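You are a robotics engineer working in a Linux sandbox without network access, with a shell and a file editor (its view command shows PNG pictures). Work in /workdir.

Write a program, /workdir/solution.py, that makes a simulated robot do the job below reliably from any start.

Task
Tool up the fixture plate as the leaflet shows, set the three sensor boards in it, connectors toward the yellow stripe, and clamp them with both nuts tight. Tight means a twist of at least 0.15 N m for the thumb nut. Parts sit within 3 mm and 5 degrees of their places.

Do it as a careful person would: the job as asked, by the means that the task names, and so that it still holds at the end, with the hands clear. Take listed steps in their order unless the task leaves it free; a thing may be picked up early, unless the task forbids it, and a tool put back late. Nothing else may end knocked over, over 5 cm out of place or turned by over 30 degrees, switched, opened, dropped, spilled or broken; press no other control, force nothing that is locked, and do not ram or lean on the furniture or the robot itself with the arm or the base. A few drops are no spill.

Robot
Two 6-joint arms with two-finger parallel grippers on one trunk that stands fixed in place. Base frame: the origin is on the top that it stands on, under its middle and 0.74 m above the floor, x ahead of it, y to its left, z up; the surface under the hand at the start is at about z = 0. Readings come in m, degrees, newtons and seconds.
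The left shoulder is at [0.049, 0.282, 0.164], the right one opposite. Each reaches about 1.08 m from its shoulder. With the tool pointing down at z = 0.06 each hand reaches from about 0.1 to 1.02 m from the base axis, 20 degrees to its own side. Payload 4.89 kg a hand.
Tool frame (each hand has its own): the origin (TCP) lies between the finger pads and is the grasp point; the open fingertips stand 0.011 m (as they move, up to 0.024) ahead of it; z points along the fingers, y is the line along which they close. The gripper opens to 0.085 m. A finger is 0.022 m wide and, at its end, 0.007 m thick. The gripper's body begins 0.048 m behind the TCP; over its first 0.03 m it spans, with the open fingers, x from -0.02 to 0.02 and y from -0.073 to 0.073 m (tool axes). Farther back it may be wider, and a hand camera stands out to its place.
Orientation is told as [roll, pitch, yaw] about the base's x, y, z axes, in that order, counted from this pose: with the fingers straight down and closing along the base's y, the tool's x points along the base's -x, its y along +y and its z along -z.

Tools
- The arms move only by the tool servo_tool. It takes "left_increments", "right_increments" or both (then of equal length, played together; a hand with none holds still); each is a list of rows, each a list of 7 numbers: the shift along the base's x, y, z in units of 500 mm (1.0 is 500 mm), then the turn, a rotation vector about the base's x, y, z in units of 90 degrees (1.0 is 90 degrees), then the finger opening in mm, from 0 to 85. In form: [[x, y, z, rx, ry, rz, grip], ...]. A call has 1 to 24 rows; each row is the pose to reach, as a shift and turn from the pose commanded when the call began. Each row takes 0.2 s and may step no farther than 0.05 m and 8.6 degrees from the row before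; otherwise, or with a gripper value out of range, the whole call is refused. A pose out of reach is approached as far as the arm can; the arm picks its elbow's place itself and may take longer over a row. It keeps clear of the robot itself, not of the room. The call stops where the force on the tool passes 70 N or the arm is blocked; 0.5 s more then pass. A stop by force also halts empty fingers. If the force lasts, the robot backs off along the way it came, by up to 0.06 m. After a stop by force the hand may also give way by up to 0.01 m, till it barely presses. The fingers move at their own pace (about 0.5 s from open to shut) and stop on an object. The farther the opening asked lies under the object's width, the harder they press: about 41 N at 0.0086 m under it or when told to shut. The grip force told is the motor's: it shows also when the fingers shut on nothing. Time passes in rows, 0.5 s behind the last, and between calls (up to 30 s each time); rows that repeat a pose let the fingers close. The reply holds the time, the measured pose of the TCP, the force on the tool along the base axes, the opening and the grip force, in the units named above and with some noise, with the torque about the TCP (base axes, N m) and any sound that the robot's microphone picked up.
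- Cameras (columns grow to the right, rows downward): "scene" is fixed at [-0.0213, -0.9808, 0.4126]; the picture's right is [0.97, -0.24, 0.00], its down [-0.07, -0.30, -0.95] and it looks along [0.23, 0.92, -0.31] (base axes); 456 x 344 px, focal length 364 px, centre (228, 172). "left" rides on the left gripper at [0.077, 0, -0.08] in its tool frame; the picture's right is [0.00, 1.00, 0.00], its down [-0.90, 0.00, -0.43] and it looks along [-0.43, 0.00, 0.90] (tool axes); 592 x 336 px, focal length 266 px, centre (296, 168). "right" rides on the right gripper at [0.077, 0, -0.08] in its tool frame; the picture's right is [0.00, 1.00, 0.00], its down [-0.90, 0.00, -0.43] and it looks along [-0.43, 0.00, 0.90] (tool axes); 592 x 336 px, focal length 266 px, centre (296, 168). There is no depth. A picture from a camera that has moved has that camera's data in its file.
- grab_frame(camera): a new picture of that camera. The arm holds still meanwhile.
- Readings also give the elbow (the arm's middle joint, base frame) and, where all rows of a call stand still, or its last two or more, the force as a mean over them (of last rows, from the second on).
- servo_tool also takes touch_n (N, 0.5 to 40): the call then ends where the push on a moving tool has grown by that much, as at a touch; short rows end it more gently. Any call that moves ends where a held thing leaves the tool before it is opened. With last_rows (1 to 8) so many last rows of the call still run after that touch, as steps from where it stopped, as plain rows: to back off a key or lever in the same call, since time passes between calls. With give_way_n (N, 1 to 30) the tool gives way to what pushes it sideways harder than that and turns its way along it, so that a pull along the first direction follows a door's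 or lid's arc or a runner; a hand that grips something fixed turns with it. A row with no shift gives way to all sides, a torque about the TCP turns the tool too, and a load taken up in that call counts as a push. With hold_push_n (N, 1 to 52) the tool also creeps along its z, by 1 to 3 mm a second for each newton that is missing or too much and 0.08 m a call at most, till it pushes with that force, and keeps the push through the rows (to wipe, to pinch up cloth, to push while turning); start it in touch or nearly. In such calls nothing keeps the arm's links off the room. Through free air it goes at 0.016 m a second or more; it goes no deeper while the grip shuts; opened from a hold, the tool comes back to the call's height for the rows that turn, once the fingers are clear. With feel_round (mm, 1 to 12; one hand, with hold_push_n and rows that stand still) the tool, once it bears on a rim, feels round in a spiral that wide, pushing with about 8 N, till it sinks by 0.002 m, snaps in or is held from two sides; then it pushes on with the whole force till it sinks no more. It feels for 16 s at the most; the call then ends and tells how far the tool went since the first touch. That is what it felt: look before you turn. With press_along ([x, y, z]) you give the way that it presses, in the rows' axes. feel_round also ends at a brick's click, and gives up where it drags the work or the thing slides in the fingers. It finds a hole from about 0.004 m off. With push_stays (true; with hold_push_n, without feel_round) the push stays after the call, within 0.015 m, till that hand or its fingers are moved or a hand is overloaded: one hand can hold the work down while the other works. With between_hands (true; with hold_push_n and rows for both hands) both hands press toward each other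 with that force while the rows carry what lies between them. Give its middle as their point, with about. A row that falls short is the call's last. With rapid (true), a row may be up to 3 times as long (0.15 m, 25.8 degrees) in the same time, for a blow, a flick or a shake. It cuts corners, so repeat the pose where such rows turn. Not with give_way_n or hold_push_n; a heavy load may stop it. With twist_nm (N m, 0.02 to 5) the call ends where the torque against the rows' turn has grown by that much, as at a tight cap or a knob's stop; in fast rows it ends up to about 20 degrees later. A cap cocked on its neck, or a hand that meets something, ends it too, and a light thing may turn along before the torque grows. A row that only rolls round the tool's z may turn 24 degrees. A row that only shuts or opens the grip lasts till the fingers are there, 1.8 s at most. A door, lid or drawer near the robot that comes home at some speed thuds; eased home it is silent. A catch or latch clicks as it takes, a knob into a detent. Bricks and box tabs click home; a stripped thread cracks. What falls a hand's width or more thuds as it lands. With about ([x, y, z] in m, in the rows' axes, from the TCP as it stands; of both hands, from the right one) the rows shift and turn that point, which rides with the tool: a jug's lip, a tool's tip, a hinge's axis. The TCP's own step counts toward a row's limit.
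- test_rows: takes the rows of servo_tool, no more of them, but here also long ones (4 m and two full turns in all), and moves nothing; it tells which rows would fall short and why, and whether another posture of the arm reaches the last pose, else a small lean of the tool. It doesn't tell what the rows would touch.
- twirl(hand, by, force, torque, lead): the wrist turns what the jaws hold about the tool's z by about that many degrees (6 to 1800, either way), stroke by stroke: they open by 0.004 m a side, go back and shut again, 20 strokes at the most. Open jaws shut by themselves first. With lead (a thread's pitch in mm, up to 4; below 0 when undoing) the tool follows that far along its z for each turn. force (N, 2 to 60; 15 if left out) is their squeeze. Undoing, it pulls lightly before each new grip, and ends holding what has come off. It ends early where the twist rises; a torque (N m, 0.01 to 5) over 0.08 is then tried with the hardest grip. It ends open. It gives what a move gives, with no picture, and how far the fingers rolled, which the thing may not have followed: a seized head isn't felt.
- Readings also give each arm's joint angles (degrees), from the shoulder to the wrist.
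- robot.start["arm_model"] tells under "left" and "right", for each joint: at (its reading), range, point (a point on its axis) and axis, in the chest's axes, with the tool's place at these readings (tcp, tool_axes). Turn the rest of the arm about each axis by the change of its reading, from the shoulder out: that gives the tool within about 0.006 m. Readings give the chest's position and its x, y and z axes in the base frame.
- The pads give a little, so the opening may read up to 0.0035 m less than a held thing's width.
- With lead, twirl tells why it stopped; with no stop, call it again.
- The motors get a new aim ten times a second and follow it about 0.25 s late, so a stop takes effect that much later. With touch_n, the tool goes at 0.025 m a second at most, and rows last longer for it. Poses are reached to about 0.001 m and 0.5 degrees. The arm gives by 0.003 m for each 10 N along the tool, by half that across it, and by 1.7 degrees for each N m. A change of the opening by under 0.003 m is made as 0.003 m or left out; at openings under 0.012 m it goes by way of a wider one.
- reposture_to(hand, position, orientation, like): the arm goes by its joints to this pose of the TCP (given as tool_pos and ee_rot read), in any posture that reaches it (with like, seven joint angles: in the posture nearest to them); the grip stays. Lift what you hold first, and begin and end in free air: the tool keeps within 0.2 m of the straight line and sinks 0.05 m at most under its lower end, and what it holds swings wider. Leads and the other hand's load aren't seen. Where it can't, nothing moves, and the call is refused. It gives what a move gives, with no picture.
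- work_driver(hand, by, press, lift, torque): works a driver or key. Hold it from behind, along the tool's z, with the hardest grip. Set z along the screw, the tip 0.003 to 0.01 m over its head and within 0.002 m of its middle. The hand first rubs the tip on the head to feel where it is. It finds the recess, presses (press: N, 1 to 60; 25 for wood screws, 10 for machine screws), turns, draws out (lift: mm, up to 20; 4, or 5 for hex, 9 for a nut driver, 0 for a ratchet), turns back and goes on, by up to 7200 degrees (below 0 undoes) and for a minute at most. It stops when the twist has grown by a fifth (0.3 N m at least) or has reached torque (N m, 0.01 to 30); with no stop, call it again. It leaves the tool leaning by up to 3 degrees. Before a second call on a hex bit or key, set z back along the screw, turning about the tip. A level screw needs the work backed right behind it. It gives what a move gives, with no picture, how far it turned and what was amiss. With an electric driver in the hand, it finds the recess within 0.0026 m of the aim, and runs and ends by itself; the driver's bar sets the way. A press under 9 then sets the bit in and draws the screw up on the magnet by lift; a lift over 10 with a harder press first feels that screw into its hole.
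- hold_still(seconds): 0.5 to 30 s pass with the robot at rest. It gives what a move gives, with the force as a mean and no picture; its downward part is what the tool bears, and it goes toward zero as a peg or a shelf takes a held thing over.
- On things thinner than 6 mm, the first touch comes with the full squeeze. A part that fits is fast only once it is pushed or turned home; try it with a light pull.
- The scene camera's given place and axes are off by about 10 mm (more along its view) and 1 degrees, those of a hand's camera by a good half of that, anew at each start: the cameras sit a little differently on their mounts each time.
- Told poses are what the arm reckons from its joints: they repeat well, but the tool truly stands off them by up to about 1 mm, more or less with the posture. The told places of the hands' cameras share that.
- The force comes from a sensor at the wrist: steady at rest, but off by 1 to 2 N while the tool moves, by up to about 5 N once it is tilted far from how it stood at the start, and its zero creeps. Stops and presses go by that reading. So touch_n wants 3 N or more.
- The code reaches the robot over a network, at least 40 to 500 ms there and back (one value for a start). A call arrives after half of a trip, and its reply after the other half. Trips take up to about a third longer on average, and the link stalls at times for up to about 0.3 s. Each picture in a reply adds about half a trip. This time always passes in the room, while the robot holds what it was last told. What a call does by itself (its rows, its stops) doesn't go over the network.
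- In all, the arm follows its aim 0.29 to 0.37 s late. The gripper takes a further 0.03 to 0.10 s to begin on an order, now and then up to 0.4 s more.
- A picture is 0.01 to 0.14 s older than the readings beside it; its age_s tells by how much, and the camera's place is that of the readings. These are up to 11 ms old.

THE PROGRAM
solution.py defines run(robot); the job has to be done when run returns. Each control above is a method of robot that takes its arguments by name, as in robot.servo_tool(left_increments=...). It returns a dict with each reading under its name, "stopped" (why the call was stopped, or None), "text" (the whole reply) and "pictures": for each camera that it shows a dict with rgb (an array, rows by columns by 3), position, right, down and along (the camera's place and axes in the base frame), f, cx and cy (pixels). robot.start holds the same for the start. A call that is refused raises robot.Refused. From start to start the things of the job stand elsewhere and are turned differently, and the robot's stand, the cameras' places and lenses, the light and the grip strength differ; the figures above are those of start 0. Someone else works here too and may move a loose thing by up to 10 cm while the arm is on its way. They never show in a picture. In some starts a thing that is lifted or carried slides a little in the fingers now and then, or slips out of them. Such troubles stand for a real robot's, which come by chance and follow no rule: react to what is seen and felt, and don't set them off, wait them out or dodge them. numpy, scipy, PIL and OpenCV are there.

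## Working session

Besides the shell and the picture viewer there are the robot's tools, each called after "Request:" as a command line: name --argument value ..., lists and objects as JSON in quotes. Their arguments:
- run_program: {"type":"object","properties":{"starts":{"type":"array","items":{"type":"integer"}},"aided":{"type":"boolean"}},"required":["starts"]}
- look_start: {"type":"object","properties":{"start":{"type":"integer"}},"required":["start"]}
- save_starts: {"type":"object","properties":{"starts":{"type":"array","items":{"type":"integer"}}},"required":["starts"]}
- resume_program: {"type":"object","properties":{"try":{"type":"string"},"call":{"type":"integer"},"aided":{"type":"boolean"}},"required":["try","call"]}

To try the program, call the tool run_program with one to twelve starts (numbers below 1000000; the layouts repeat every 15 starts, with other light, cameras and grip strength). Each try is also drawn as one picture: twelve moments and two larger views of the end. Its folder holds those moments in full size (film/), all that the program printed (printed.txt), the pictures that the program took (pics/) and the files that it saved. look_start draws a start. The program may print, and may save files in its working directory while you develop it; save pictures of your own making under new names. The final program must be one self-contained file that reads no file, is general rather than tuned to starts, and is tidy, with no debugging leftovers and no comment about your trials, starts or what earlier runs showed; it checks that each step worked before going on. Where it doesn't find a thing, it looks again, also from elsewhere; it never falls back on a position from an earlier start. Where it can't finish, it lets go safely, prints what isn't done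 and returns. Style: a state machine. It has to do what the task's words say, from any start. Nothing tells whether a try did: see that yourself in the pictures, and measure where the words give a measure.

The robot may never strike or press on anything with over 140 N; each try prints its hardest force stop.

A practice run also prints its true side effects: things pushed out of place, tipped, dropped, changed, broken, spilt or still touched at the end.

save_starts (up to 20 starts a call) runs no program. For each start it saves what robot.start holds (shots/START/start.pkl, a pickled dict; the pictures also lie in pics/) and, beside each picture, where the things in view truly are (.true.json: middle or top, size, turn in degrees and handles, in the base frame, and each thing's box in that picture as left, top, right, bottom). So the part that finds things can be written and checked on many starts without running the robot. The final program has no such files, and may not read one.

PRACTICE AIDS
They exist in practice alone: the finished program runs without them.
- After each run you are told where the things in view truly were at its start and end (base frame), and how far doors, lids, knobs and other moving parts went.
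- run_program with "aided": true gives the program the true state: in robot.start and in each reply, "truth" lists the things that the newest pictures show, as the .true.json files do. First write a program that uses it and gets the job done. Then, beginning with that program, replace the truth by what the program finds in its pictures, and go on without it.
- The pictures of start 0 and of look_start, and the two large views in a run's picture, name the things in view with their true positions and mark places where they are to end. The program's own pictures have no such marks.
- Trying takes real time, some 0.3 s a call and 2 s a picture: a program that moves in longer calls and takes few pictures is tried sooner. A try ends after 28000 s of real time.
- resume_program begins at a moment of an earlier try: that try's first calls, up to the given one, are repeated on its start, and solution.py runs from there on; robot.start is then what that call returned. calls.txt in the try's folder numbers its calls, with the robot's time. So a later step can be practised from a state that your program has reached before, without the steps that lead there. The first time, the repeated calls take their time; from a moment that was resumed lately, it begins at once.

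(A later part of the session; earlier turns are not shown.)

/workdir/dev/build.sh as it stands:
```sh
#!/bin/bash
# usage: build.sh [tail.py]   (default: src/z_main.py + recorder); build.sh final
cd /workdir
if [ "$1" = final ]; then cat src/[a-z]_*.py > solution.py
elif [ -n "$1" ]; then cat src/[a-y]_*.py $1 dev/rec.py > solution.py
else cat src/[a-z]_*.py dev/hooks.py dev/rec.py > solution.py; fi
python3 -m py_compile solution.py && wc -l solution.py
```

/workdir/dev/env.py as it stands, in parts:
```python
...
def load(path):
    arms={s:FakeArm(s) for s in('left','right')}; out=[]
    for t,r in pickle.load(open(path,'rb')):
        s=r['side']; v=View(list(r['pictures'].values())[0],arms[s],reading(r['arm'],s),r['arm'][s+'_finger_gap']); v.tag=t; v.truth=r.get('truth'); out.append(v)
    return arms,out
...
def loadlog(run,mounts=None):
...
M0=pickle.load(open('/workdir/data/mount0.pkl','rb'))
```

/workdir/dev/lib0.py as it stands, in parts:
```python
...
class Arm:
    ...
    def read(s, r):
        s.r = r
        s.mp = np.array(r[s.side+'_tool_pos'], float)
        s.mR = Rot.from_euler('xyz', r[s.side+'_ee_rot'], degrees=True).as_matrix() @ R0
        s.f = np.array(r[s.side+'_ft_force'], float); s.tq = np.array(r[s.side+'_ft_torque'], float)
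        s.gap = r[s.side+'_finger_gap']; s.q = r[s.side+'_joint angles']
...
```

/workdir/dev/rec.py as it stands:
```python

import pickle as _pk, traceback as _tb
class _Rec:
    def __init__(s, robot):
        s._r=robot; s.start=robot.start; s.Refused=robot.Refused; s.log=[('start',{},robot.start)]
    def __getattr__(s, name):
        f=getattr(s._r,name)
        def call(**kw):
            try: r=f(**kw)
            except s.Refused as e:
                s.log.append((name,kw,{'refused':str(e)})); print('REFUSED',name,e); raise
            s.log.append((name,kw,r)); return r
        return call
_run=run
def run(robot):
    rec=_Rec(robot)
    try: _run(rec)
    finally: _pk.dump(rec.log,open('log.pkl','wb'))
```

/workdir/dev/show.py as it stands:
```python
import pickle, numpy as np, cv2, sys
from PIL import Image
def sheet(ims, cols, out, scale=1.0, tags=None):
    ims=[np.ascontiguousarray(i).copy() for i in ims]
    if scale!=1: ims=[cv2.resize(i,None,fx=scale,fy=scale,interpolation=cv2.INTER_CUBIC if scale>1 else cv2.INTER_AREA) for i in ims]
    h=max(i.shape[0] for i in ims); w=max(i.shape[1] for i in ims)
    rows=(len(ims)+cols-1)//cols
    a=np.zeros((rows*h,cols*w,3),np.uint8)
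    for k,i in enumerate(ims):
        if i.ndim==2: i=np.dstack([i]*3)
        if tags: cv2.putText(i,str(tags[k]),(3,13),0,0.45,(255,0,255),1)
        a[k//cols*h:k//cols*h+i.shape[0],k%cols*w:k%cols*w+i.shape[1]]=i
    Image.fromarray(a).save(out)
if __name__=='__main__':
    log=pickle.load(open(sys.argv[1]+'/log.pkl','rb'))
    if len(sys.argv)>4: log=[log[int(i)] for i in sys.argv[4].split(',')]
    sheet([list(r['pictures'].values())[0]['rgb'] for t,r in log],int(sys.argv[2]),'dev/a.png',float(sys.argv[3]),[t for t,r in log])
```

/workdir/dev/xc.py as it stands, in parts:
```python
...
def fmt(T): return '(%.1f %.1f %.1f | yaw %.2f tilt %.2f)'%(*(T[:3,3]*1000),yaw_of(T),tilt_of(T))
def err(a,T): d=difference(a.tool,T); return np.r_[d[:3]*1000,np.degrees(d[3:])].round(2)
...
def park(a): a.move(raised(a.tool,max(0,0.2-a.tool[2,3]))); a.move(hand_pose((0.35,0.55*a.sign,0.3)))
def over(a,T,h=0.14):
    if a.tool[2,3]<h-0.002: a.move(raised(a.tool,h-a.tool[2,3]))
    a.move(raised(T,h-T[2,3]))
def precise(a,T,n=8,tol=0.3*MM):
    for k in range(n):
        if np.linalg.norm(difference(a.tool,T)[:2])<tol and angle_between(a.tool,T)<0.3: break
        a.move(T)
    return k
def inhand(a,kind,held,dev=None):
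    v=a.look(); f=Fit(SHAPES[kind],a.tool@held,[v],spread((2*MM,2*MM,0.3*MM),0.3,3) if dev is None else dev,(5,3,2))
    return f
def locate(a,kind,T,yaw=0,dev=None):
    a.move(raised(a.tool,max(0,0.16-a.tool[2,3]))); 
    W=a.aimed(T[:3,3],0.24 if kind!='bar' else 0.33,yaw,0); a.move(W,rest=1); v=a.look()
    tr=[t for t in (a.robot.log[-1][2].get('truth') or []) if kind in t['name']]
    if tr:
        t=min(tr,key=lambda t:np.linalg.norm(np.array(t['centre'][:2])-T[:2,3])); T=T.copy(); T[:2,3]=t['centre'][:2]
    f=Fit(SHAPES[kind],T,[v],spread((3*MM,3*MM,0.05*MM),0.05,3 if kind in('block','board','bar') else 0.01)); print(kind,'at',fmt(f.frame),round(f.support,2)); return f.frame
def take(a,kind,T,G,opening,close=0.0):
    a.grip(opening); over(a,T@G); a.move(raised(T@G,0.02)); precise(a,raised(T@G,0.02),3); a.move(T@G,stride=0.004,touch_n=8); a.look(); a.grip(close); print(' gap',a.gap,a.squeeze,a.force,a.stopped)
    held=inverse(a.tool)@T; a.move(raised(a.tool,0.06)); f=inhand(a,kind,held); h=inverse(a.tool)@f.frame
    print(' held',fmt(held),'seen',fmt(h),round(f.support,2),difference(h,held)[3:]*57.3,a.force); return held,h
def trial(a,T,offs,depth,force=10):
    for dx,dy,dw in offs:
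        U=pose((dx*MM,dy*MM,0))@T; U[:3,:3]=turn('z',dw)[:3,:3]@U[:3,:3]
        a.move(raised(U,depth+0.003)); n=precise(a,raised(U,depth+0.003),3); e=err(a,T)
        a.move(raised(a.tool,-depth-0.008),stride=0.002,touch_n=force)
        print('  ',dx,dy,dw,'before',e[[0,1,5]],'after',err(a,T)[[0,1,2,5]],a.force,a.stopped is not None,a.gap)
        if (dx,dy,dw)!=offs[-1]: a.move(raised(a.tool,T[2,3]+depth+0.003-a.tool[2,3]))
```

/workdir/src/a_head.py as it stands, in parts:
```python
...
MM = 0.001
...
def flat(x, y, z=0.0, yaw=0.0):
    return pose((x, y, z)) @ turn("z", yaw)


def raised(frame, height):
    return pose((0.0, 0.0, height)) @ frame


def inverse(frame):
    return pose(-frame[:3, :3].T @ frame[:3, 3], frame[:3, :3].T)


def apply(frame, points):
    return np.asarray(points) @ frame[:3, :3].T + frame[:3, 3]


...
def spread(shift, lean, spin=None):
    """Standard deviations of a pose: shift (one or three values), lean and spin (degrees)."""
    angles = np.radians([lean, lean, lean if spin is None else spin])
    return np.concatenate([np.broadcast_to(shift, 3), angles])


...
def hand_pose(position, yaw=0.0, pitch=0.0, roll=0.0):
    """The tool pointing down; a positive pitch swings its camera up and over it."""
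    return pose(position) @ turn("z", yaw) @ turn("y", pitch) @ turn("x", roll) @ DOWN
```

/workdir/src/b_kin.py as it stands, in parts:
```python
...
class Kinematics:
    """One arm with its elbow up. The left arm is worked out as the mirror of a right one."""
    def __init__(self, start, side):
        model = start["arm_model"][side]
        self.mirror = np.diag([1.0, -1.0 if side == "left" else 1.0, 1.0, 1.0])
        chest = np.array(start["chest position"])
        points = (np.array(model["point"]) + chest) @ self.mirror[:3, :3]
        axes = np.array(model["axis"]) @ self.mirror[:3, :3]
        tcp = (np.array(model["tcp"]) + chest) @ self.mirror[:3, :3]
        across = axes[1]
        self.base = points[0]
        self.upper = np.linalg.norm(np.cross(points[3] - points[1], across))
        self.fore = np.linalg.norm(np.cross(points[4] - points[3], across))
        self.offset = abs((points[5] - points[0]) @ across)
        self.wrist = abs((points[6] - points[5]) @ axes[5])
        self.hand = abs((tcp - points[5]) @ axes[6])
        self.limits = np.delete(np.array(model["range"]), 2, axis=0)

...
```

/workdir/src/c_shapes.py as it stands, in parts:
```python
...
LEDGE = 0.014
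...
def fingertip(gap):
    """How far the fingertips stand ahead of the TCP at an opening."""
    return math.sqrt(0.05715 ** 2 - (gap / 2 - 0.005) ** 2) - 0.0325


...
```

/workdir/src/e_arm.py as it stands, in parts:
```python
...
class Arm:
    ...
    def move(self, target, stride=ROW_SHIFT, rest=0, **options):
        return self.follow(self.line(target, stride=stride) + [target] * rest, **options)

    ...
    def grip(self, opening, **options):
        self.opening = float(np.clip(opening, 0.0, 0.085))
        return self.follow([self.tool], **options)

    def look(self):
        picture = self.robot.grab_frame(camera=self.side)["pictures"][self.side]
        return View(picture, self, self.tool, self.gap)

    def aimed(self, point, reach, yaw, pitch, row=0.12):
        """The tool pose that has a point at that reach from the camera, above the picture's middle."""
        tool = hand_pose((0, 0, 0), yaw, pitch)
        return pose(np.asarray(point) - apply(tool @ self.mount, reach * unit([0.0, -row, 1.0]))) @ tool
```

```bash
cd /workdir && head -24 runs/012_start0/printed.txt; cat > dev/t3.py <<'E'
exec(open('/workdir/dev/env.py').read())
log,arms,V=loadlog('012',M0)
print(len(V))
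sheet([V[i].rgb for i in (0,1,2,7,8,9,12,13,14,15,18,19)],3,'dev/a.png',1.1)
E
python3 dev/t3.py
```

```text
pin at (369.4 -319.9 -0.0 | yaw -0.00 tilt 0.00) 0.89
 gap 0.014 40.5 [ 0.  -1.   0.2] None
 held (0.2 0.1 36.0 | yaw -0.51 tilt 179.80) seen (0.4 0.2 36.0 | yaw 0.01 tilt 179.81) 0.71 [-0.   -0.01 -0.  ] [-0.4 -0.4 -0.4]
   0 0 0 before [0.22 0.2  0.  ] after [-0.48  0.2   0.5  -0.  ] [ 0.3 -0.8  0.7] True 0.0136
block at (451.4 246.4 -0.0 | yaw -163.00 tilt 0.01) 0.95
 gap 0.026 40.8 [-0.6  1.1  0.8] None
 held (-0.1 0.1 26.3 | yaw -92.53 tilt 179.80) seen (-0.6 0.2 26.8 | yaw -31.70 tilt 179.58) 0.96 [ 0.21 -0.17  0.34] [ 0.   0.8 -0.5]
   1 0 0 before [ 1.17  0.13 -0.14] after [ 0.57 -0.57  3.23 -0.14] [-0.1  0.8  2. ] True 0.026
   -1 0 0 before [-1.33  0.53  0.26] after [ 0.17 -0.67  3.43  0.16] [ 3.5 -1.4  0.2] True 0.026
   0 1 0 before [0.27 1.03 0.06] after [ 0.37  1.33 13.43  0.06] [-0.4  0.2  0.8] True 0.026
   0 -1 0 before [ 0.07 -1.07  0.06] after [ 0.27 -1.07  3.43  0.06] [-0.1  1.   0.6] True 0.026
   2 0 0 before [ 1.17 -0.57 -0.04] after [ 0.67 -0.77  3.23 -0.03] [-0.5 -0.2  0.7] True 0.026
   -2 0 0 before [-2.33 -0.07 -0.14] after [-2.23 -0.07 13.33 -0.14] [ 0.3 -0.5  0.9] True 0.026
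   0 2 0 before [ 0.47  2.33 -0.14] after [ 0.37  1.83 13.03 -0.14] [-0.6 -0.2  1. ] True 0.026
   0 -2 0 before [-0.63 -1.97  0.26] after [ 0.37 -0.97  3.23  0.16] [0.5 1.2 1.7] True 0.026
   0 0 2 before [ 0.27 -0.17  2.06] after [ 0.27 -0.87 11.53  1.66] [ 0.2 -0.5  0.6] True 0.026
   0 0 -2 before [-0.63  0.23 -1.84] after [ 0.17 -0.77 11.23 -1.44] [-0.2 -0.2  1.1] True 0.026
   0 0 0 before [-0.53  0.23 -0.04] after [ 0.17 -0.57  3.33 -0.04] [ 1.1 -0.1  1.7] True 0.026
block at (368.7 203.4 -0.0 | yaw -117.35 tilt 0.01) 0.93
 gap 0.06 40.6 [0.3 1.2 0.2] None
 held (0.2 -0.2 21.9 | yaw 153.78 tilt 179.59) seen (-0.2 0.1 22.2 | yaw 121.68 tilt 179.34) 0.87 [ 0.17 -0.23 -0.01] [ 0.7  0.8 -0.7]
   1 0 0 before [ 1.71  0.03 -0.14] after [ 1.31 -0.07 -0.29 -0.14] [-0.5  0.   1.3] True 0.06
   -1 0 0 before [-0.49 -0.37 -0.24] after [ 1.01 -0.17 -0.09 -0.14] [ 2.6 -1.1 -0.1] True 0.06
   0 1 0 before [ 0.21  0.93 -0.14] after [ 1.11  0.03 -0.09 -0.04] [ 2.9 -1.   0.1] True 0.06
22
```

View /workdir/dev/a.png

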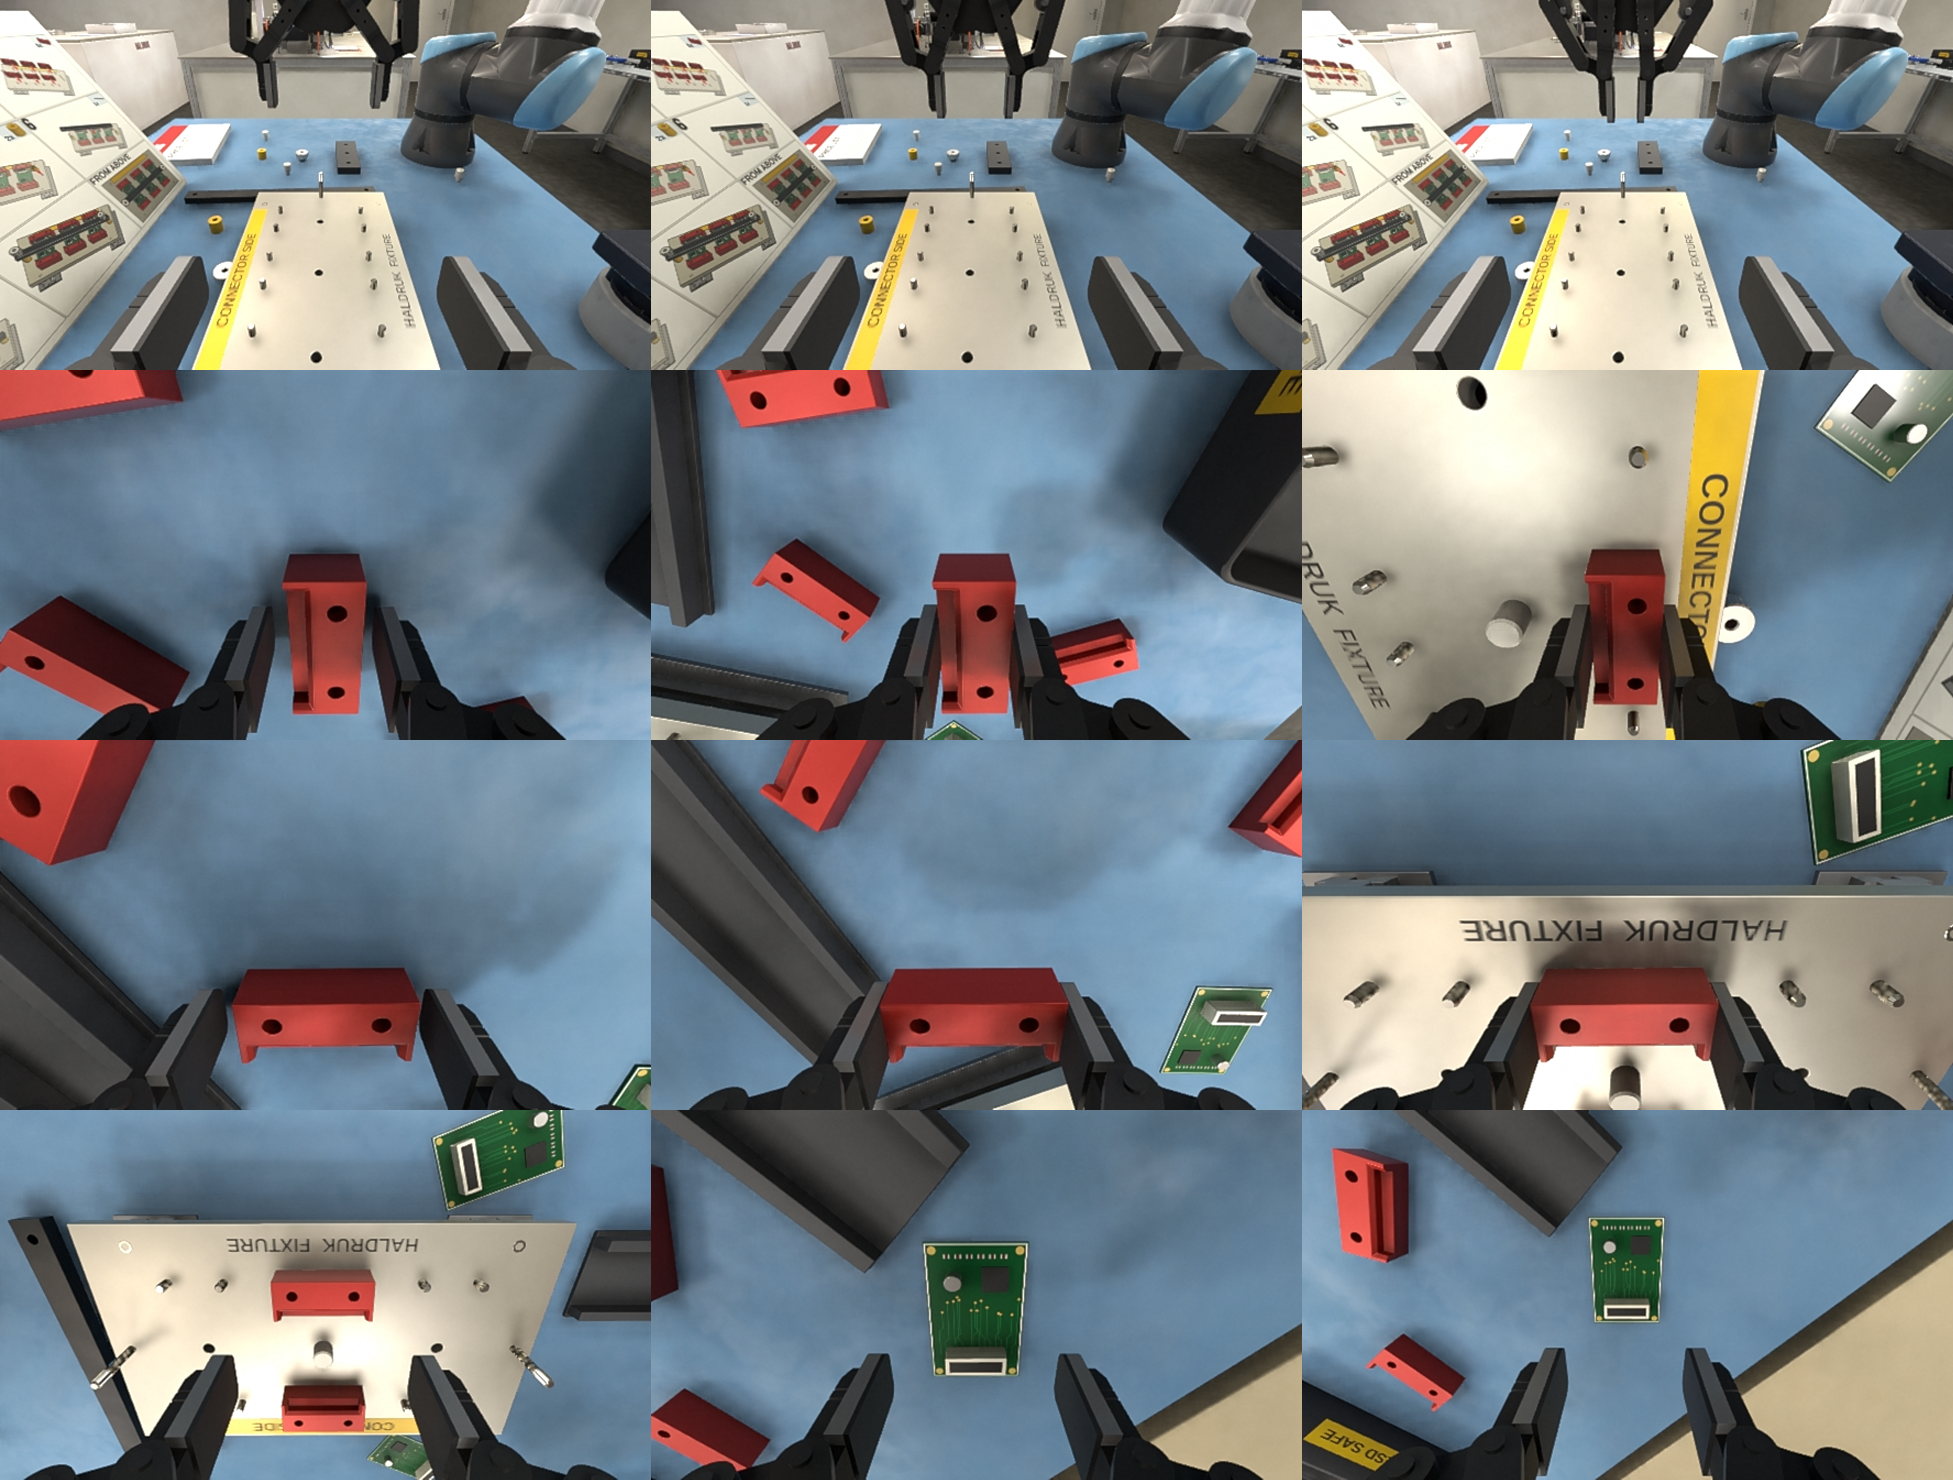

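```bash
cd /workdir && cat > dev/t3.py <<'E'
exec(open('/workdir/dev/env.py').read())
log,arms,V=loadlog('012',M0)
c=V[18].call
for n,kw,r in log[c-7:c]:
    if n=='servo_tool': print(len(kw['left_increments']),np.array(kw['left_increments'][-1]),r['stopped'],r['left_tool_pos'],r['left_joint angles'],r['time_s'])
print(log[c-1][2]['text'])
print(log[c-1][2].keys())
k=Kinematics(log[0][2],'left'); print(k.limits)
E
python3 dev/t3.py
```

```text
1 [ 0.      0.      0.0092  0.      0.      0.     66.    ] None [0.2873, 0.4546, 0.1603] [-44.1, -44.8, 0.0, 144.1, 99.3, 90.2, -44.1] 298.4
2 [-0.0008 -0.0018 -0.0094 -0.0022 -0.0011  0.     66.    ] None [0.2872, 0.4538, 0.1556] [-43.9, -44.7, 0.0, 144.8, 100.0, 90.2, -43.9] 299.8
1 [ 0.  0.  0.  0.  0.  0. 64.] None [0.2872, 0.4538, 0.1557] [-43.9, -44.7, 0.0, 144.7, 100.0, 90.2, -43.9] 302.2
6 [-0.0005  0.0022 -0.0314 -0.0006 -0.0015  0.473  64.    ] None [0.2867, 0.4543, 0.14] [-44.6, -44.6, 0.0, 147.1, 102.8, 89.9, -2.0] 304.4
3 [ 0.0005  0.0012 -0.1974 -0.0014  0.0032 -0.0004 64.    ] None [0.287, 0.4548, 0.0665] [-44.6, -36.5, 0.0, 156.7, 120.2, 89.9, -2.1] 306.0
12 [-0.0001  0.0002 -0.0904  0.0025  0.0007  0.0007 64.    ] None [0.287, 0.4545, 0.0652] [-44.6, -36.3, 0.0, 156.9, 120.5, 89.8, -2.1] 307.4
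time_s: 307.4
left_tool_pos: [0.287, 0.4545, 0.0652]
left_ee_rot: [-0.2, 0.0, 42.5]
left_ft_force: [-0.6, 1.1, -0.2]
left_ft_torque: [-0.16, -0.11, 0.0]
left_finger_gap: 0.0636
left_grasp_force: 0.1
left_joint angles: [-44.6, -36.3, 0.0, 156.9, 120.5, 89.8, -2.1]
left_elbow: [-0.1142, 0.2381, 0.506]
left hand out of reach, approached as far as the arm can: row 2 (row 2: the arm would meet the robot's body; short by 0.007 m and 0.0 degrees)
right_tool_pos: [0.3499, -0.5495, 0.2995]
right_ee_rot: [0.1, -0.3, -0.2]
right_ft_force: [-0.3, 0.1, 0.2]
right_ft_torque: [0.0, -0.04, 0.0]
right_finger_gap: 0.0224
right_grasp_force: 0.1
right_joint angles: [-49.3, -28.9, 0.0, 118.1, 89.3, 89.7, -49.1]
right_elbow: [-0.068, -0.2599, 0.536]
left joints allow a turn about the tool's z of: [170.0, 0.0]
chest position: [-0.0, 0.0001, 0.164]
chest axes: [[1.0, 0.0, 0.0], [0.0, 1.0, 0.0], [0.0, 0.0, 1.0]]
dict_keys(['stopped', 'text', 'time_s', 'left_tool_pos', 'left_ee_rot', 'left_ft_force', 'left_ft_torque', 'left_finger_gap', 'left_grasp_force', 'left_joint angles', 'left_elbow', 'left hand out of reach, approached as far as the arm can', 'right_tool_pos', 'right_ee_rot', 'right_ft_force', 'right_ft_torque', 'right_finger_gap', 'right_grasp_force', 'right_joint angles', 'right_elbow', "left joints allow a turn about the tool's z of", 'chest position', 'chest axes', 'truth', 'pictures'])
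[[-170.  170.]
 [ -95.  112.]
 [   2.  164.]
 [ -66.  273.]
 [-170.  170.]
 [-175.  175.]]
```

```bash
cd /workdir
python3 - <<'E'
import pickle
s=pickle.load(open('/workdir/shots/0/start.pkl','rb'))
open('/workdir/dev/xc.py','a').write('ARM_MODEL='+repr(s['arm_model'])+'''
_setup=setup
def setup(robot):
    if 'arm_model' not in robot.start:
        print('resumed',list(robot.start)); robot.start=dict(robot.start); robot.start['arm_model']=ARM_MODEL
    if 'left' not in robot.start['pictures']:
        robot.start['pictures']={s:robot.grab_frame(camera=s)['pictures'][s] for s in('left','right')}
    return _setup(robot)
''')
E
grep -n "" runs/012_start0/calls.txt | sed -n 178,192p | cut -c1-150
cat dev/xc.py - > dev/x4.py <<'E'
def run(robot):
    L,R=setup(robot)
    a=L; P=a.plate
    offs=[(1,0,0),(-1,0,0),(0,1,0),(0,-1,0),(2,0,0),(-2,0,0),(0,2,0),(0,-2,0),(0,0,2),(0,0,-2),(0,0,0)]
    a.move(hand_pose((0.35,0.1,0.2)))
    T=locate(a,'board',flat(0.479,0.054,0,61)); held,h=take(a,'board',T,hand_pose((0,0,0.0003+fingertip(0.05)),0),0.064,0.046)
    U=P@flat(0,0,LEDGE,0)@inverse(h); over(a,U); trial(a,U,offs,0.007,6); a.look(); a.grip(0.056); a.move(raised(a.tool,0.08)); a.look()
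    park(a)
    a=R; P=a.plate
    offs=[(1,0,0),(-1,0,0),(0,1,0),(0,-1,0),(2,0,0),(-2,0,0),(0,2,0),(0,-2,0),(0,0,0)]
    for T,y in ((flat(0.431,-0.393),-0.138),(flat(0.45,-0.156),0.138)):
        T=locate(a,'sleeve',T); held,h=take(a,'sleeve',T,hand_pose((0,0,0.004+fingertip(0.018)),90),0.034); h[1,3]=0
        U=P@flat(0,y,0,0)@inverse(h); over(a,U,0.16); trial(a,raised(U,0.03),offs if y<0 else [(0,0,0)],0.011,8); a.look(); a.move(raised(U,-0.002),stride=0.003,touch_n=8); print(err(a,U),a.force); a.grip(0.026); a.move(raised(a.tool,0.08)); a.look()
E
dev/build.sh dev/x4.py
```

```text
178:178 268.0 s servo_tool
179:179 269.2 s servo_tool
180:180 270.4 s servo_tool
181:181 272.3 s servo_tool
182:182 273.5 s servo_tool
183:183 274.7 s servo_tool
184:184 275.9 s servo_tool
185:185 277.1 s servo_tool
186:186 279.0 s servo_tool
187:187 280.2 s servo_tool
188:188 281.4 s servo_tool
189:189 282.6 s servo_tool
190:190 283.8 s servo_tool
191:191 284.9 s servo_tool
192:192 287.8 s servo_tool
799 solution.py
```

```bash
cd /workdir && grep -n grab runs/012_start0/calls.txt | tail -8
```

```text
193:193 288.1 s grab_frame
196:196 291.8 s grab_frame
199:199 297.1 s grab_frame
202:202 300.1 s grab_frame
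207:207 307.7 s grab_frame
210:210 311.0 s grab_frame
272:272 402.5 s grab_frame
275:275 405.8 s grab_frame
```

Request:
resume_program --try "012_start0" --call 195 --aided true

```text
start 0: the program ran to its end; ended at 547 s after 173 calls; force stops 0; side effects: none; picture: runs/013_start0/film.png
truly, at the start (base frame, m): stop block middle [0.369, 0.203, 0.011], turned 153.0 degrees; sensor board middle [0.287, 0.456, 0.006], turned -47.0 degrees; support pin middle [0.37, -0.32, 0.012], turned 98.0 degrees; stop block middle [0.54, 0.203, 0.011], turned 36.0 degrees; stop block middle [0.452, 0.247, 0.011], turned 107.0 degrees; support pin middle [0.441, -0.493, 0.012], turned 16.0 degrees; stop block middle [0.356, 0.31, 0.011], turned 25.0 degrees; stop block middle [0.46, 0.388, 0.011], turned -97.0 degrees; sensor board middle [0.479, 0.054, 0.006], turned -29.0 degrees; hold-down bar middle [0.369, -0.235, 0.008], turned 3.0 degrees; spacer sleeve middle [0.431, -0.393, 0.01], turned 115.0 degrees; spacer sleeve middle [0.45, -0.156, 0.01], turned 66.0 degrees; thumb nut middle [0.347, -0.382, 0.01], turned -109.0 degrees; thumb nut middle [0.408, -0.064, 0.01], turned 159.0 degrees; leaflet middle [0.639, -0.078, 0.133], turned -89.0 degrees; black antistatic tote middle [0.61, 0.39, 0.028], turned -90.0 degrees
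truly, at the end (base frame, m): stop block middle [0.116, 0.295, 0.011], turned -84.0 degrees; stop block middle [0.258, -0.04, 0.053], turned -90.0 degrees; sensor board middle [0.287, 0.456, 0.006], turned -47.0 degrees; support pin middle [0.305, -0.04, 0.044], turned 100.0 degrees; stop block middle [0.54, 0.203, 0.011], turned 36.0 degrees; stop block middle [0.352, -0.04, 0.053], turned 90.0 degrees; sensor board middle [0.178, 0.077, 0.006], turned -159.0 degrees; support pin middle [0.441, -0.493, 0.012], turned 16.0 degrees; stop block middle [0.356, 0.31, 0.011], turned 25.0 degrees; stop block middle [0.46, 0.388, 0.011], turned -97.0 degrees; sensor board middle [0.479, 0.054, 0.006], turned -30.0 degrees; hold-down bar middle [0.369, -0.235, 0.008], turned 3.0 degrees; spacer sleeve middle [0.305, -0.178, 0.052], turned 114.0 degrees; spacer sleeve middle [0.305, 0.098, 0.052], turned 67.0 degrees; thumb nut middle [0.347, -0.382, 0.01], turned -109.0 degrees; thumb nut middle [0.408, -0.064, 0.01], turned 159.0 degrees
4
   -1 0 0 before [-0.82 -0.61  0.13] after [-1.02 -0.41 -4.84  0.13] [-1.5  0.6  0.6] False 0.0464
   0 1 0 before [0.38 1.29 0.13] after [ 0.28  0.99 -5.24  0.13] [-0.4  0.1 -0.5] False 0.0464
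   0 -1 0 before [ 0.18 -0.31  0.13] after [-0.02 -0.11 -5.04  0.13] [-0.3  0.4  0.3] False 0.0464
   2 0 0 before [ 1.78 -0.71  0.13] after [ 1.58 -0.71 -4.84  0.13] [-0.5  0.1  0.4] False 0.0464
   -2 0 0 before [-1.42  0.39  0.13] after [-1.82  0.19 -5.24  0.13] [-0.7  0.5  0.3] False 0.0464
   0 2 0 before [-0.02  1.89  0.13] after [ 0.08  1.79 -5.54  0.13] [-0.3  0.7  0.5] False 0.0464
   0 -2 0 before [ 0.18 -2.21  0.13] after [-0.02 -2.11 -4.54  0.13] [-0.5  0.6  1.1] False 0.0464
   0 0 2 before [-0.12  0.09  1.93] after [ 0.38 -0.11 -5.04  1.93] [-1.4  0.7  0.6] False 0.0464
   0 0 -2 before [-0.52  0.09 -2.17] after [-0.32  0.29 -5.54 -2.17] [0.1 0.1 0.5] False 0.0464
   0 0 0 before [-0.02 -0.11 -0.17] after [-0.32  0.19 -4.84 -0.17] [0.  1.1 0.7] False 0.0464
sleeve at (431.6 -392.5 -0.0 | yaw -0.00 tilt 0.00) 0.79
 gap 0.018 40.7 [-0.2 -1.4 -0.1] None
 held (-0.5 0.5 28.6 | yaw 179.19 tilt 179.86) seen (-0.1 0.4 28.8 | yaw 152.05 tilt 179.95) 0.73 [-0.06 -0.08  0.39] [-0.2 -1.3 -0.9]
   1 0 0 before [0.68 0.18 0.31] after [ 0.38  0.48 -4.44  0.31] [ 0.  -0.5  0.5] False 0.018
   -1 0 0 before [-0.92 -0.12 -0.19] after [-0.12  0.68  6.06 -0.19] [ 0.5 -0.4  0.2] True 0.018
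   0 1 0 before [ 0.18  1.38 -0.09] after [ 0.18  1.28 -4.94 -0.09] [-0.5 -1.3  0.8] False 0.018
   0 -1 0 before [ 0.48 -1.82  0.31] after [ 0.48 -0.42  7.16  0.31] [0.8 2.8 2.1] True 0.018
   2 0 0 before [1.58 0.08 0.21] after [1.18 0.58 6.96 0.11] [-1.3  0.6  0.7] True 0.018
   -2 0 0 before [-2.02  0.08  0.11] after [-0.82  0.68  5.86  0.21] [ 4.9  1.9 -1.8] True 0.018
   0 2 0 before [-0.52  1.88  0.11] after [-0.42  1.68 -5.14  0.12] [ 2.2 -2.8  1.4] False 0.018
   0 -2 0 before [-1.12 -2.92  0.21] after [-0.62 -2.62  7.86  0.21] [ 0.  -1.1  1.4] True 0.018
   0 0 0 before [-0.22  0.08  0.21] after [ 0.08  0.58 -4.64  0.21] [0.9 1.9 3.3] False 0.018
[ 0.18  0.68 -0.44  0.18 -0.24 -0.29] [-0.8  1.9  5.9]
sleeve at (450.0 -156.1 -0.0 | yaw -0.00 tilt 0.00) 0.84
 gap 0.018 40.7 [ 0.1 -0.7  1.2] None
 held (-0.3 -0.2 28.4 | yaw 35.96 tilt 179.78) seen (-0.3 0.1 28.7 | yaw 59.84 tilt 179.78) 0.71 [-0.01 -0.04  0.17] [ 0.7 -0.7  0.2]
   0 0 0 before [-0.3   0.02  0.33] after [ 0.1  -0.18 -4.45  0.33] [-0.7 -1.1  0.1] False 0.018
[ 0.3  -0.38 -0.05 -0.06  0.21  0.03] [ 0.8 -2.   1.2]
```

```bash
cd /workdir && head -7 runs/013_start0/printed.txt | cut -c1-400; cat > dev/t3.py <<'E'
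exec(open('/workdir/dev/env.py').read())
log,arms,V=loadlog('013',M0)
print(len(V),[v.call for v in V])
c=V[3].call
for n,kw,r in log[c-3:c+3]:
    if n=='servo_tool': print(len(kw['left_increments']),np.array(kw['left_increments'][-1]),r['stopped'],r['left_tool_pos'],r['left_finger_gap'],r['left_grasp_force'],r['left_ft_force'],r['time_s'])
sheet([V[i].rgb for i in (2,3,4,8,9,10,11,15,16)],3,'dev/a.png',1.1)
E
python3 dev/t3.py; tail -3 runs/013_start0/calls.txt
```

```text
board at (478.1 53.3 -0.0 | yaw 60.42 tilt 0.01) 0.88
 gap 0.0464 0.1 [-1.3  0.3  3.5] None
 held (-0.4 -0.1 22.1 | yaw -172.81 tilt 179.99) seen (-1.2 0.8 22.1 | yaw -161.86 tilt 179.99) 0.04 [-0.   -0.    1.99] [-0.9  0.8  0. ]
   1 0 0 before [0.78 0.09 0.13] after [ 0.38 -0.91 -5.24  0.13] [-0.6  0.6  0.9] False 0.0464
   -1 0 0 before [-0.82 -0.61  0.13] after [-1.02 -0.41 -4.84  0.13] [-1.5  0.6  0.6] False 0.0464
   0 1 0 before [0.38 1.29 0.13] after [ 0.28  0.99 -5.24  0.13] [-0.4  0.1 -0.5] False 0.0464
   0 -1 0 before [ 0.18 -0.31  0.13] after [-0.02 -0.11 -5.04  0.13] [-0.3  0.4  0.3] False 0.0464
17 [1, 2, 6, 14, 17, 74, 77, 82, 90, 93, 146, 150, 153, 158, 161, 169, 173]
1 [-0.0009 -0.0012  0.0008  0.0001  0.0001 -0.0031 64.    ] None [0.4783, 0.0528, 0.0408] 0.0636 0.0 [-0.3, 0.6, 0.1] 306.5
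1 [-0.0005  0.001   0.001   0.0001  0.0001  0.0024 64.    ] None [0.4787, 0.0539, 0.0419] 0.0636 0.1 [-0.7, 0.9, 0.0] 307.7
6 [-0.0013 -0.0012 -0.0412  0.0001  0.0001 -0.0031 64.    ] None [0.4777, 0.0531, 0.0211] 0.0636 0.0 [-0.4, 0.4, 0.6] 309.9
1 [ 0.  0.  0.  0.  0.  0. 46.] None [0.4778, 0.053, 0.0221] 0.0464 0.1 [-1.3, 0.3, 3.5] 311.8
2 [ 0.    0.    0.12  0.    0.    0.   46.  ] None [0.4777, 0.0531, 0.0808] 0.0464 0.0 [-0.9, 0.8, 0.0] 313.2
366 545.2 s servo_tool
367 546.6 s servo_tool
368 546.9 s grab_frame
```

View /workdir/dev/a.png

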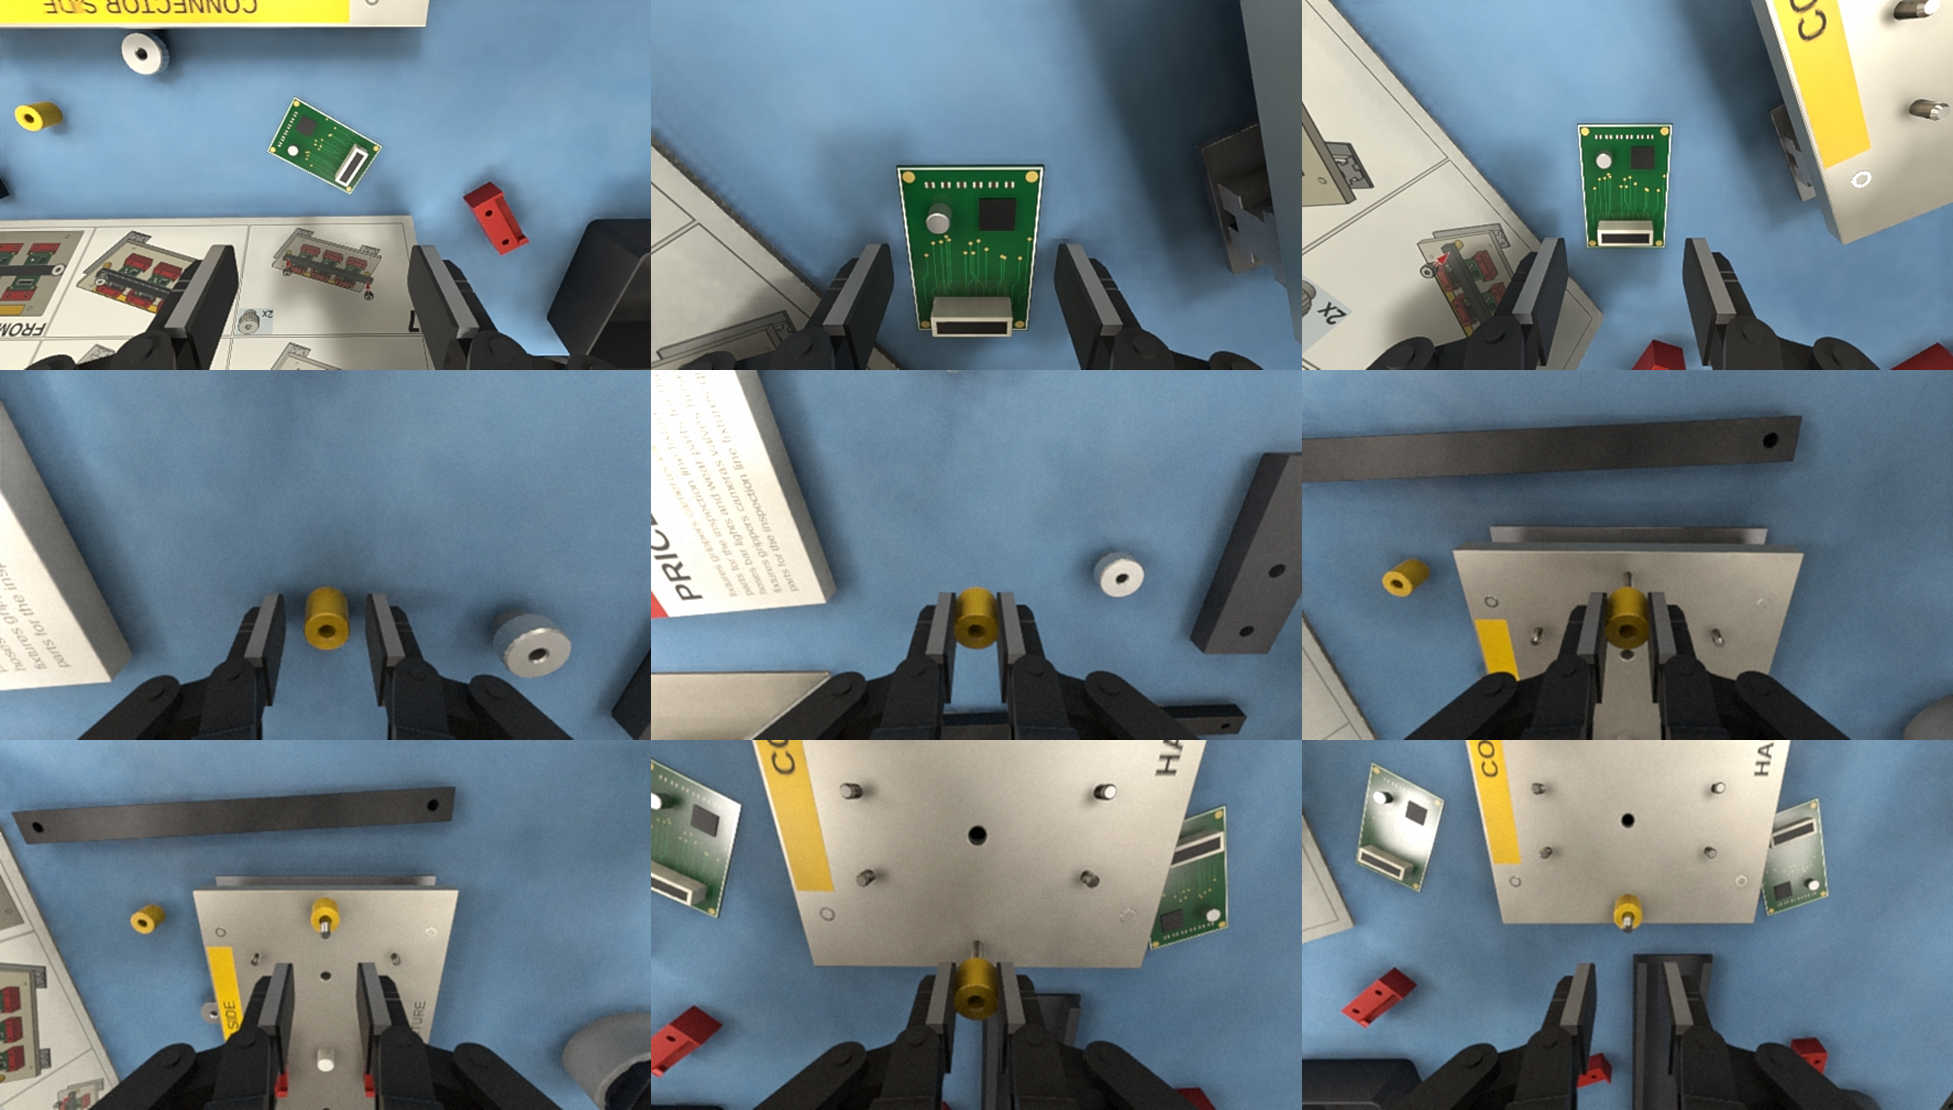

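```bash
cd /workdir && cat dev/xc.py - > dev/x4.py <<'E'
def run(robot):
    L,R=setup(robot)
    a=L; P=a.plate
    R.move(raised(R.tool,0.1)); park(R)
    a.move(hand_pose((0.35,0.1,0.2)))
    T=locate(a,'board',flat(0.479,0.054,0,60))
    G=T@hand_pose((0,0,fingertip(0.058)))
    a.grip(0.058); over(a,G); a.move(raised(G,0.005))
    for dz,close in ((0.001,0.0),(0.0,0.0),(0.0,0.043),(-0.001,0.0)):
        a.move(raised(G,0.005)); a.move(raised(G,-0.003),stride=0.001,touch_n=5); z=a.tool[2,3]; a.move(raised(a.tool,dz)); a.grip(close); print(dz,close,'touch',z-fingertip(0.058),'z',a.tool[2,3],a.gap,a.squeeze,a.force)
        held=inverse(a.tool)@T; low=a.tool
        a.move(raised(a.tool,0.02)); f=inhand(a,'board',held,spread(2*MM,3,3)); print('   ',fmt(f.frame),f.support,a.gap,a.squeeze)
        a.move(low,stride=0.002); a.grip(0.058)
    a.move(raised(a.tool,0.04))
    T=locate(a,'board',flat(0.479,0.054,0,60))
    offs=[(1,0,0),(-1,0,0),(0,1,0),(0,-1,0),(2,0,0),(-2,0,0),(0,2,0),(0,-2,0),(0,0,2),(0,0,-2),(0,0,0)]
    held,h=take(a,'board',T,hand_pose((0.022,0,0.004+fingertip(0.032)),0),0.046,0.0)
    U=P@flat(0,0,LEDGE,0)@inverse(h); over(a,U); trial(a,U,offs,0.007,6); a.look(); a.grip(0.038); a.move(raised(a.tool,0.08)); a.look()
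    park(a)
E
dev/build.sh dev/x4.py
```

```text
805 solution.py
```

Request:
resume_program --try "013_start0" --call 367 --aided true

```text
start 0: the program ran to its end; ended at 733 s after 123 calls; force stops 0; side effects: none; picture: runs/014_start0/film.png
truly, at the start (base frame, m): stop block middle [0.369, 0.203, 0.011], turned 153.0 degrees; sensor board middle [0.287, 0.456, 0.006], turned -47.0 degrees; support pin middle [0.37, -0.32, 0.012], turned 98.0 degrees; stop block middle [0.54, 0.203, 0.011], turned 36.0 degrees; stop block middle [0.452, 0.247, 0.011], turned 107.0 degrees; support pin middle [0.441, -0.493, 0.012], turned 16.0 degrees; stop block middle [0.356, 0.31, 0.011], turned 25.0 degrees; stop block middle [0.46, 0.388, 0.011], turned -97.0 degrees; sensor board middle [0.479, 0.054, 0.006], turned -29.0 degrees; hold-down bar middle [0.369, -0.235, 0.008], turned 3.0 degrees; spacer sleeve middle [0.431, -0.393, 0.01], turned 115.0 degrees; spacer sleeve middle [0.45, -0.156, 0.01], turned 66.0 degrees; thumb nut middle [0.347, -0.382, 0.01], turned -109.0 degrees; thumb nut middle [0.408, -0.064, 0.01], turned 159.0 degrees; leaflet middle [0.639, -0.078, 0.133], turned -89.0 degrees; black antistatic tote middle [0.61, 0.39, 0.028], turned -90.0 degrees
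truly, at the end (base frame, m): stop block middle [0.258, -0.04, 0.053], turned -90.0 degrees; stop block middle [0.54, 0.203, 0.011], turned 36.0 degrees; stop block middle [0.352, -0.04, 0.053], turned 90.0 degrees; support pin middle [0.441, -0.493, 0.012], turned 16.0 degrees; sensor board middle [0.305, -0.04, 0.062], turned -90.0 degrees; hold-down bar middle [0.369, -0.235, 0.008], turned 3.0 degrees; spacer sleeve middle [0.305, -0.178, 0.052], turned 114.0 degrees; spacer sleeve middle [0.305, 0.098, 0.052], turned 67.0 degrees; thumb nut middle [0.347, -0.382, 0.01], turned -109.0 degrees; thumb nut middle [0.408, -0.064, 0.01], turned 159.0 degrees; pin holder middle [0.255, -0.385, 0.008], turned -90.0 degrees; price list book middle [0.61, -0.46, 0.008], turned -84.0 degrees; board rest middle [0.265, 0.28, 0.009], turned -90.0 degrees; black antistatic tote middle [0.61, 0.39, 0.028], turned -90.0 degrees
board at (477.5 53.7 -0.0 | yaw 60.38 tilt 0.01) 0.89
0.001 0.0 touch -0.0001663908518801764 z 0.0244 0.0 30.5 [-2.1  2.1 11. ]
    (476.8 55.5 13.5 | yaw 60.28 tilt 4.98) 0.1199851028203239 0.0 30.4
0.0 0.0 touch 0.00013360914811982524 z 0.0243 0.0 30.6 [-2.   0.4 13.1]
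    (476.0 53.4 15.7 | yaw 61.37 tilt 5.19) 0.1344659994767044 0.0 30.7
0.0 0.043 touch 0.0004336091481198269 z 0.0221 0.0432 0.6 [-2.1 -0.8  6.8]
    (476.9 55.5 16.1 | yaw 60.72 tilt 6.14) 0.1346946472426229 0.0428 0.1
-0.001 0.0 touch 0.0005336091481198263 z 0.0242 0.0 30.4 [-2.7  2.4 15.3]
    (478.5 53.2 14.1 | yaw 60.17 tilt 3.81) 0.10386394821434229 0.0 31.6
board at (489.1 47.0 -0.0 | yaw 58.32 tilt 0.01) 0.91
 gap 0.032 40.8 [-0.9  1.5  0.2] None
 held (21.8 -0.3 28.0 | yaw -127.43 tilt 179.54) seen (21.2 -0.1 29.1 | yaw -135.17 tilt 179.39) 0.91 [-0.16 -0.03 -0.14] [-0.6  1.1  0.3]
   1 0 0 before [ 0.69  0.24 -0.04] after [ 0.69  0.14 -0.77 -0.04] [-0.3 -0.1  1.2] True 0.032
   -1 0 0 before [-1.51 -0.16 -0.04] after [-0.61 -0.26  0.03  0.07] [0.7 0.  1.6] True 0.032
   0 1 0 before [-0.81  0.84  0.07] after [-0.61  0.44  0.13 -0.03] [-0.6  0.2  1.6] True 0.032
   0 -1 0 before [-0.91 -0.46  0.07] after [-1.01 -0.36  0.13  0.07] [0.3 1.  1.6] True 0.032
   2 0 0 before [ 2.19 -0.06 -0.03] after [ 1.69 -0.16  0.03 -0.03] [-0.7  0.1  1.2] True 0.032
   -2 0 0 before [-2.11 -0.26 -0.03] after [-2.11 -0.16  0.03 -0.03] [-0.1 -0.2  1.7] True 0.032
   0 2 0 before [-0.21  2.04 -0.03] after [ 0.19  1.14  5.33 -0.03] [-0.6 -0.8  0.6] True 0.032
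   0 -2 0 before [ 0.19 -2.16 -0.03] after [ 0.59 -1.86  5.43  0.07] [-0.8  1.5  1.1] True 0.032
   0 0 2 before [ 0.29 -1.06  1.87] after [ 0.19 -0.66  0.13  1.77] [-0.3  0.   1. ] True 0.032
   0 0 -2 before [-0.21  0.34 -1.73] after [ 0.39  0.34  0.23 -1.83] [-0.8  0.3  1.3] True 0.032
   0 0 0 before [0.29 0.54 0.17] after [0.19 0.54 0.33 0.17] [-0.6  0.   1.8] True 0.032
```

```bash
cd /workdir
tail -1 runs/014_start0/calls.txt
cat dev/xc.py - > dev/x4.py <<'E'
def run(robot):
    L,R=setup(robot)
    a=R; P=a.plate
    T=locate(a,'bar',flat(0.369,-0.235,0,93))
    held,h=take(a,'bar',T,hand_pose((0,-0.045,0.004+fingertip(0.022)),90),0.030)
    print(a.force,a.torque)
    U=P@flat(0,0,0.016,0)@inverse(held); over(a,U,0.17); a.move(raised(U,0.028)); precise(a,raised(U,0.028),3); a.look(); print(a.force,a.torque)
    L.grip(0.085); L.move(L.aimed(apply(P,(0,0.138,0.05)),0.2,-90,-10),rest=1); L.look(); L.move(L.aimed(apply(P,(0,0.138,0.05)),0.2,90,10),rest=1); L.look(); park(L)
    offs=[(1,0,0),(-1,0,0),(0,1,0),(0,-1,0),(0,0,0.4),(0,0,-0.4),(0,0,0)]
    trial(a,raised(U,0.014),offs,0.011,8); print(a.torque); a.look(); a.move(raised(U,-0.002),stride=0.003,touch_n=10); print(err(a,U),a.force); a.grip(0.028); a.move(raised(a.tool,0.08)); a.look()
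E
dev/build.sh dev/x4.py
```

```text
490 733.2 s servo_tool
796 solution.py
```

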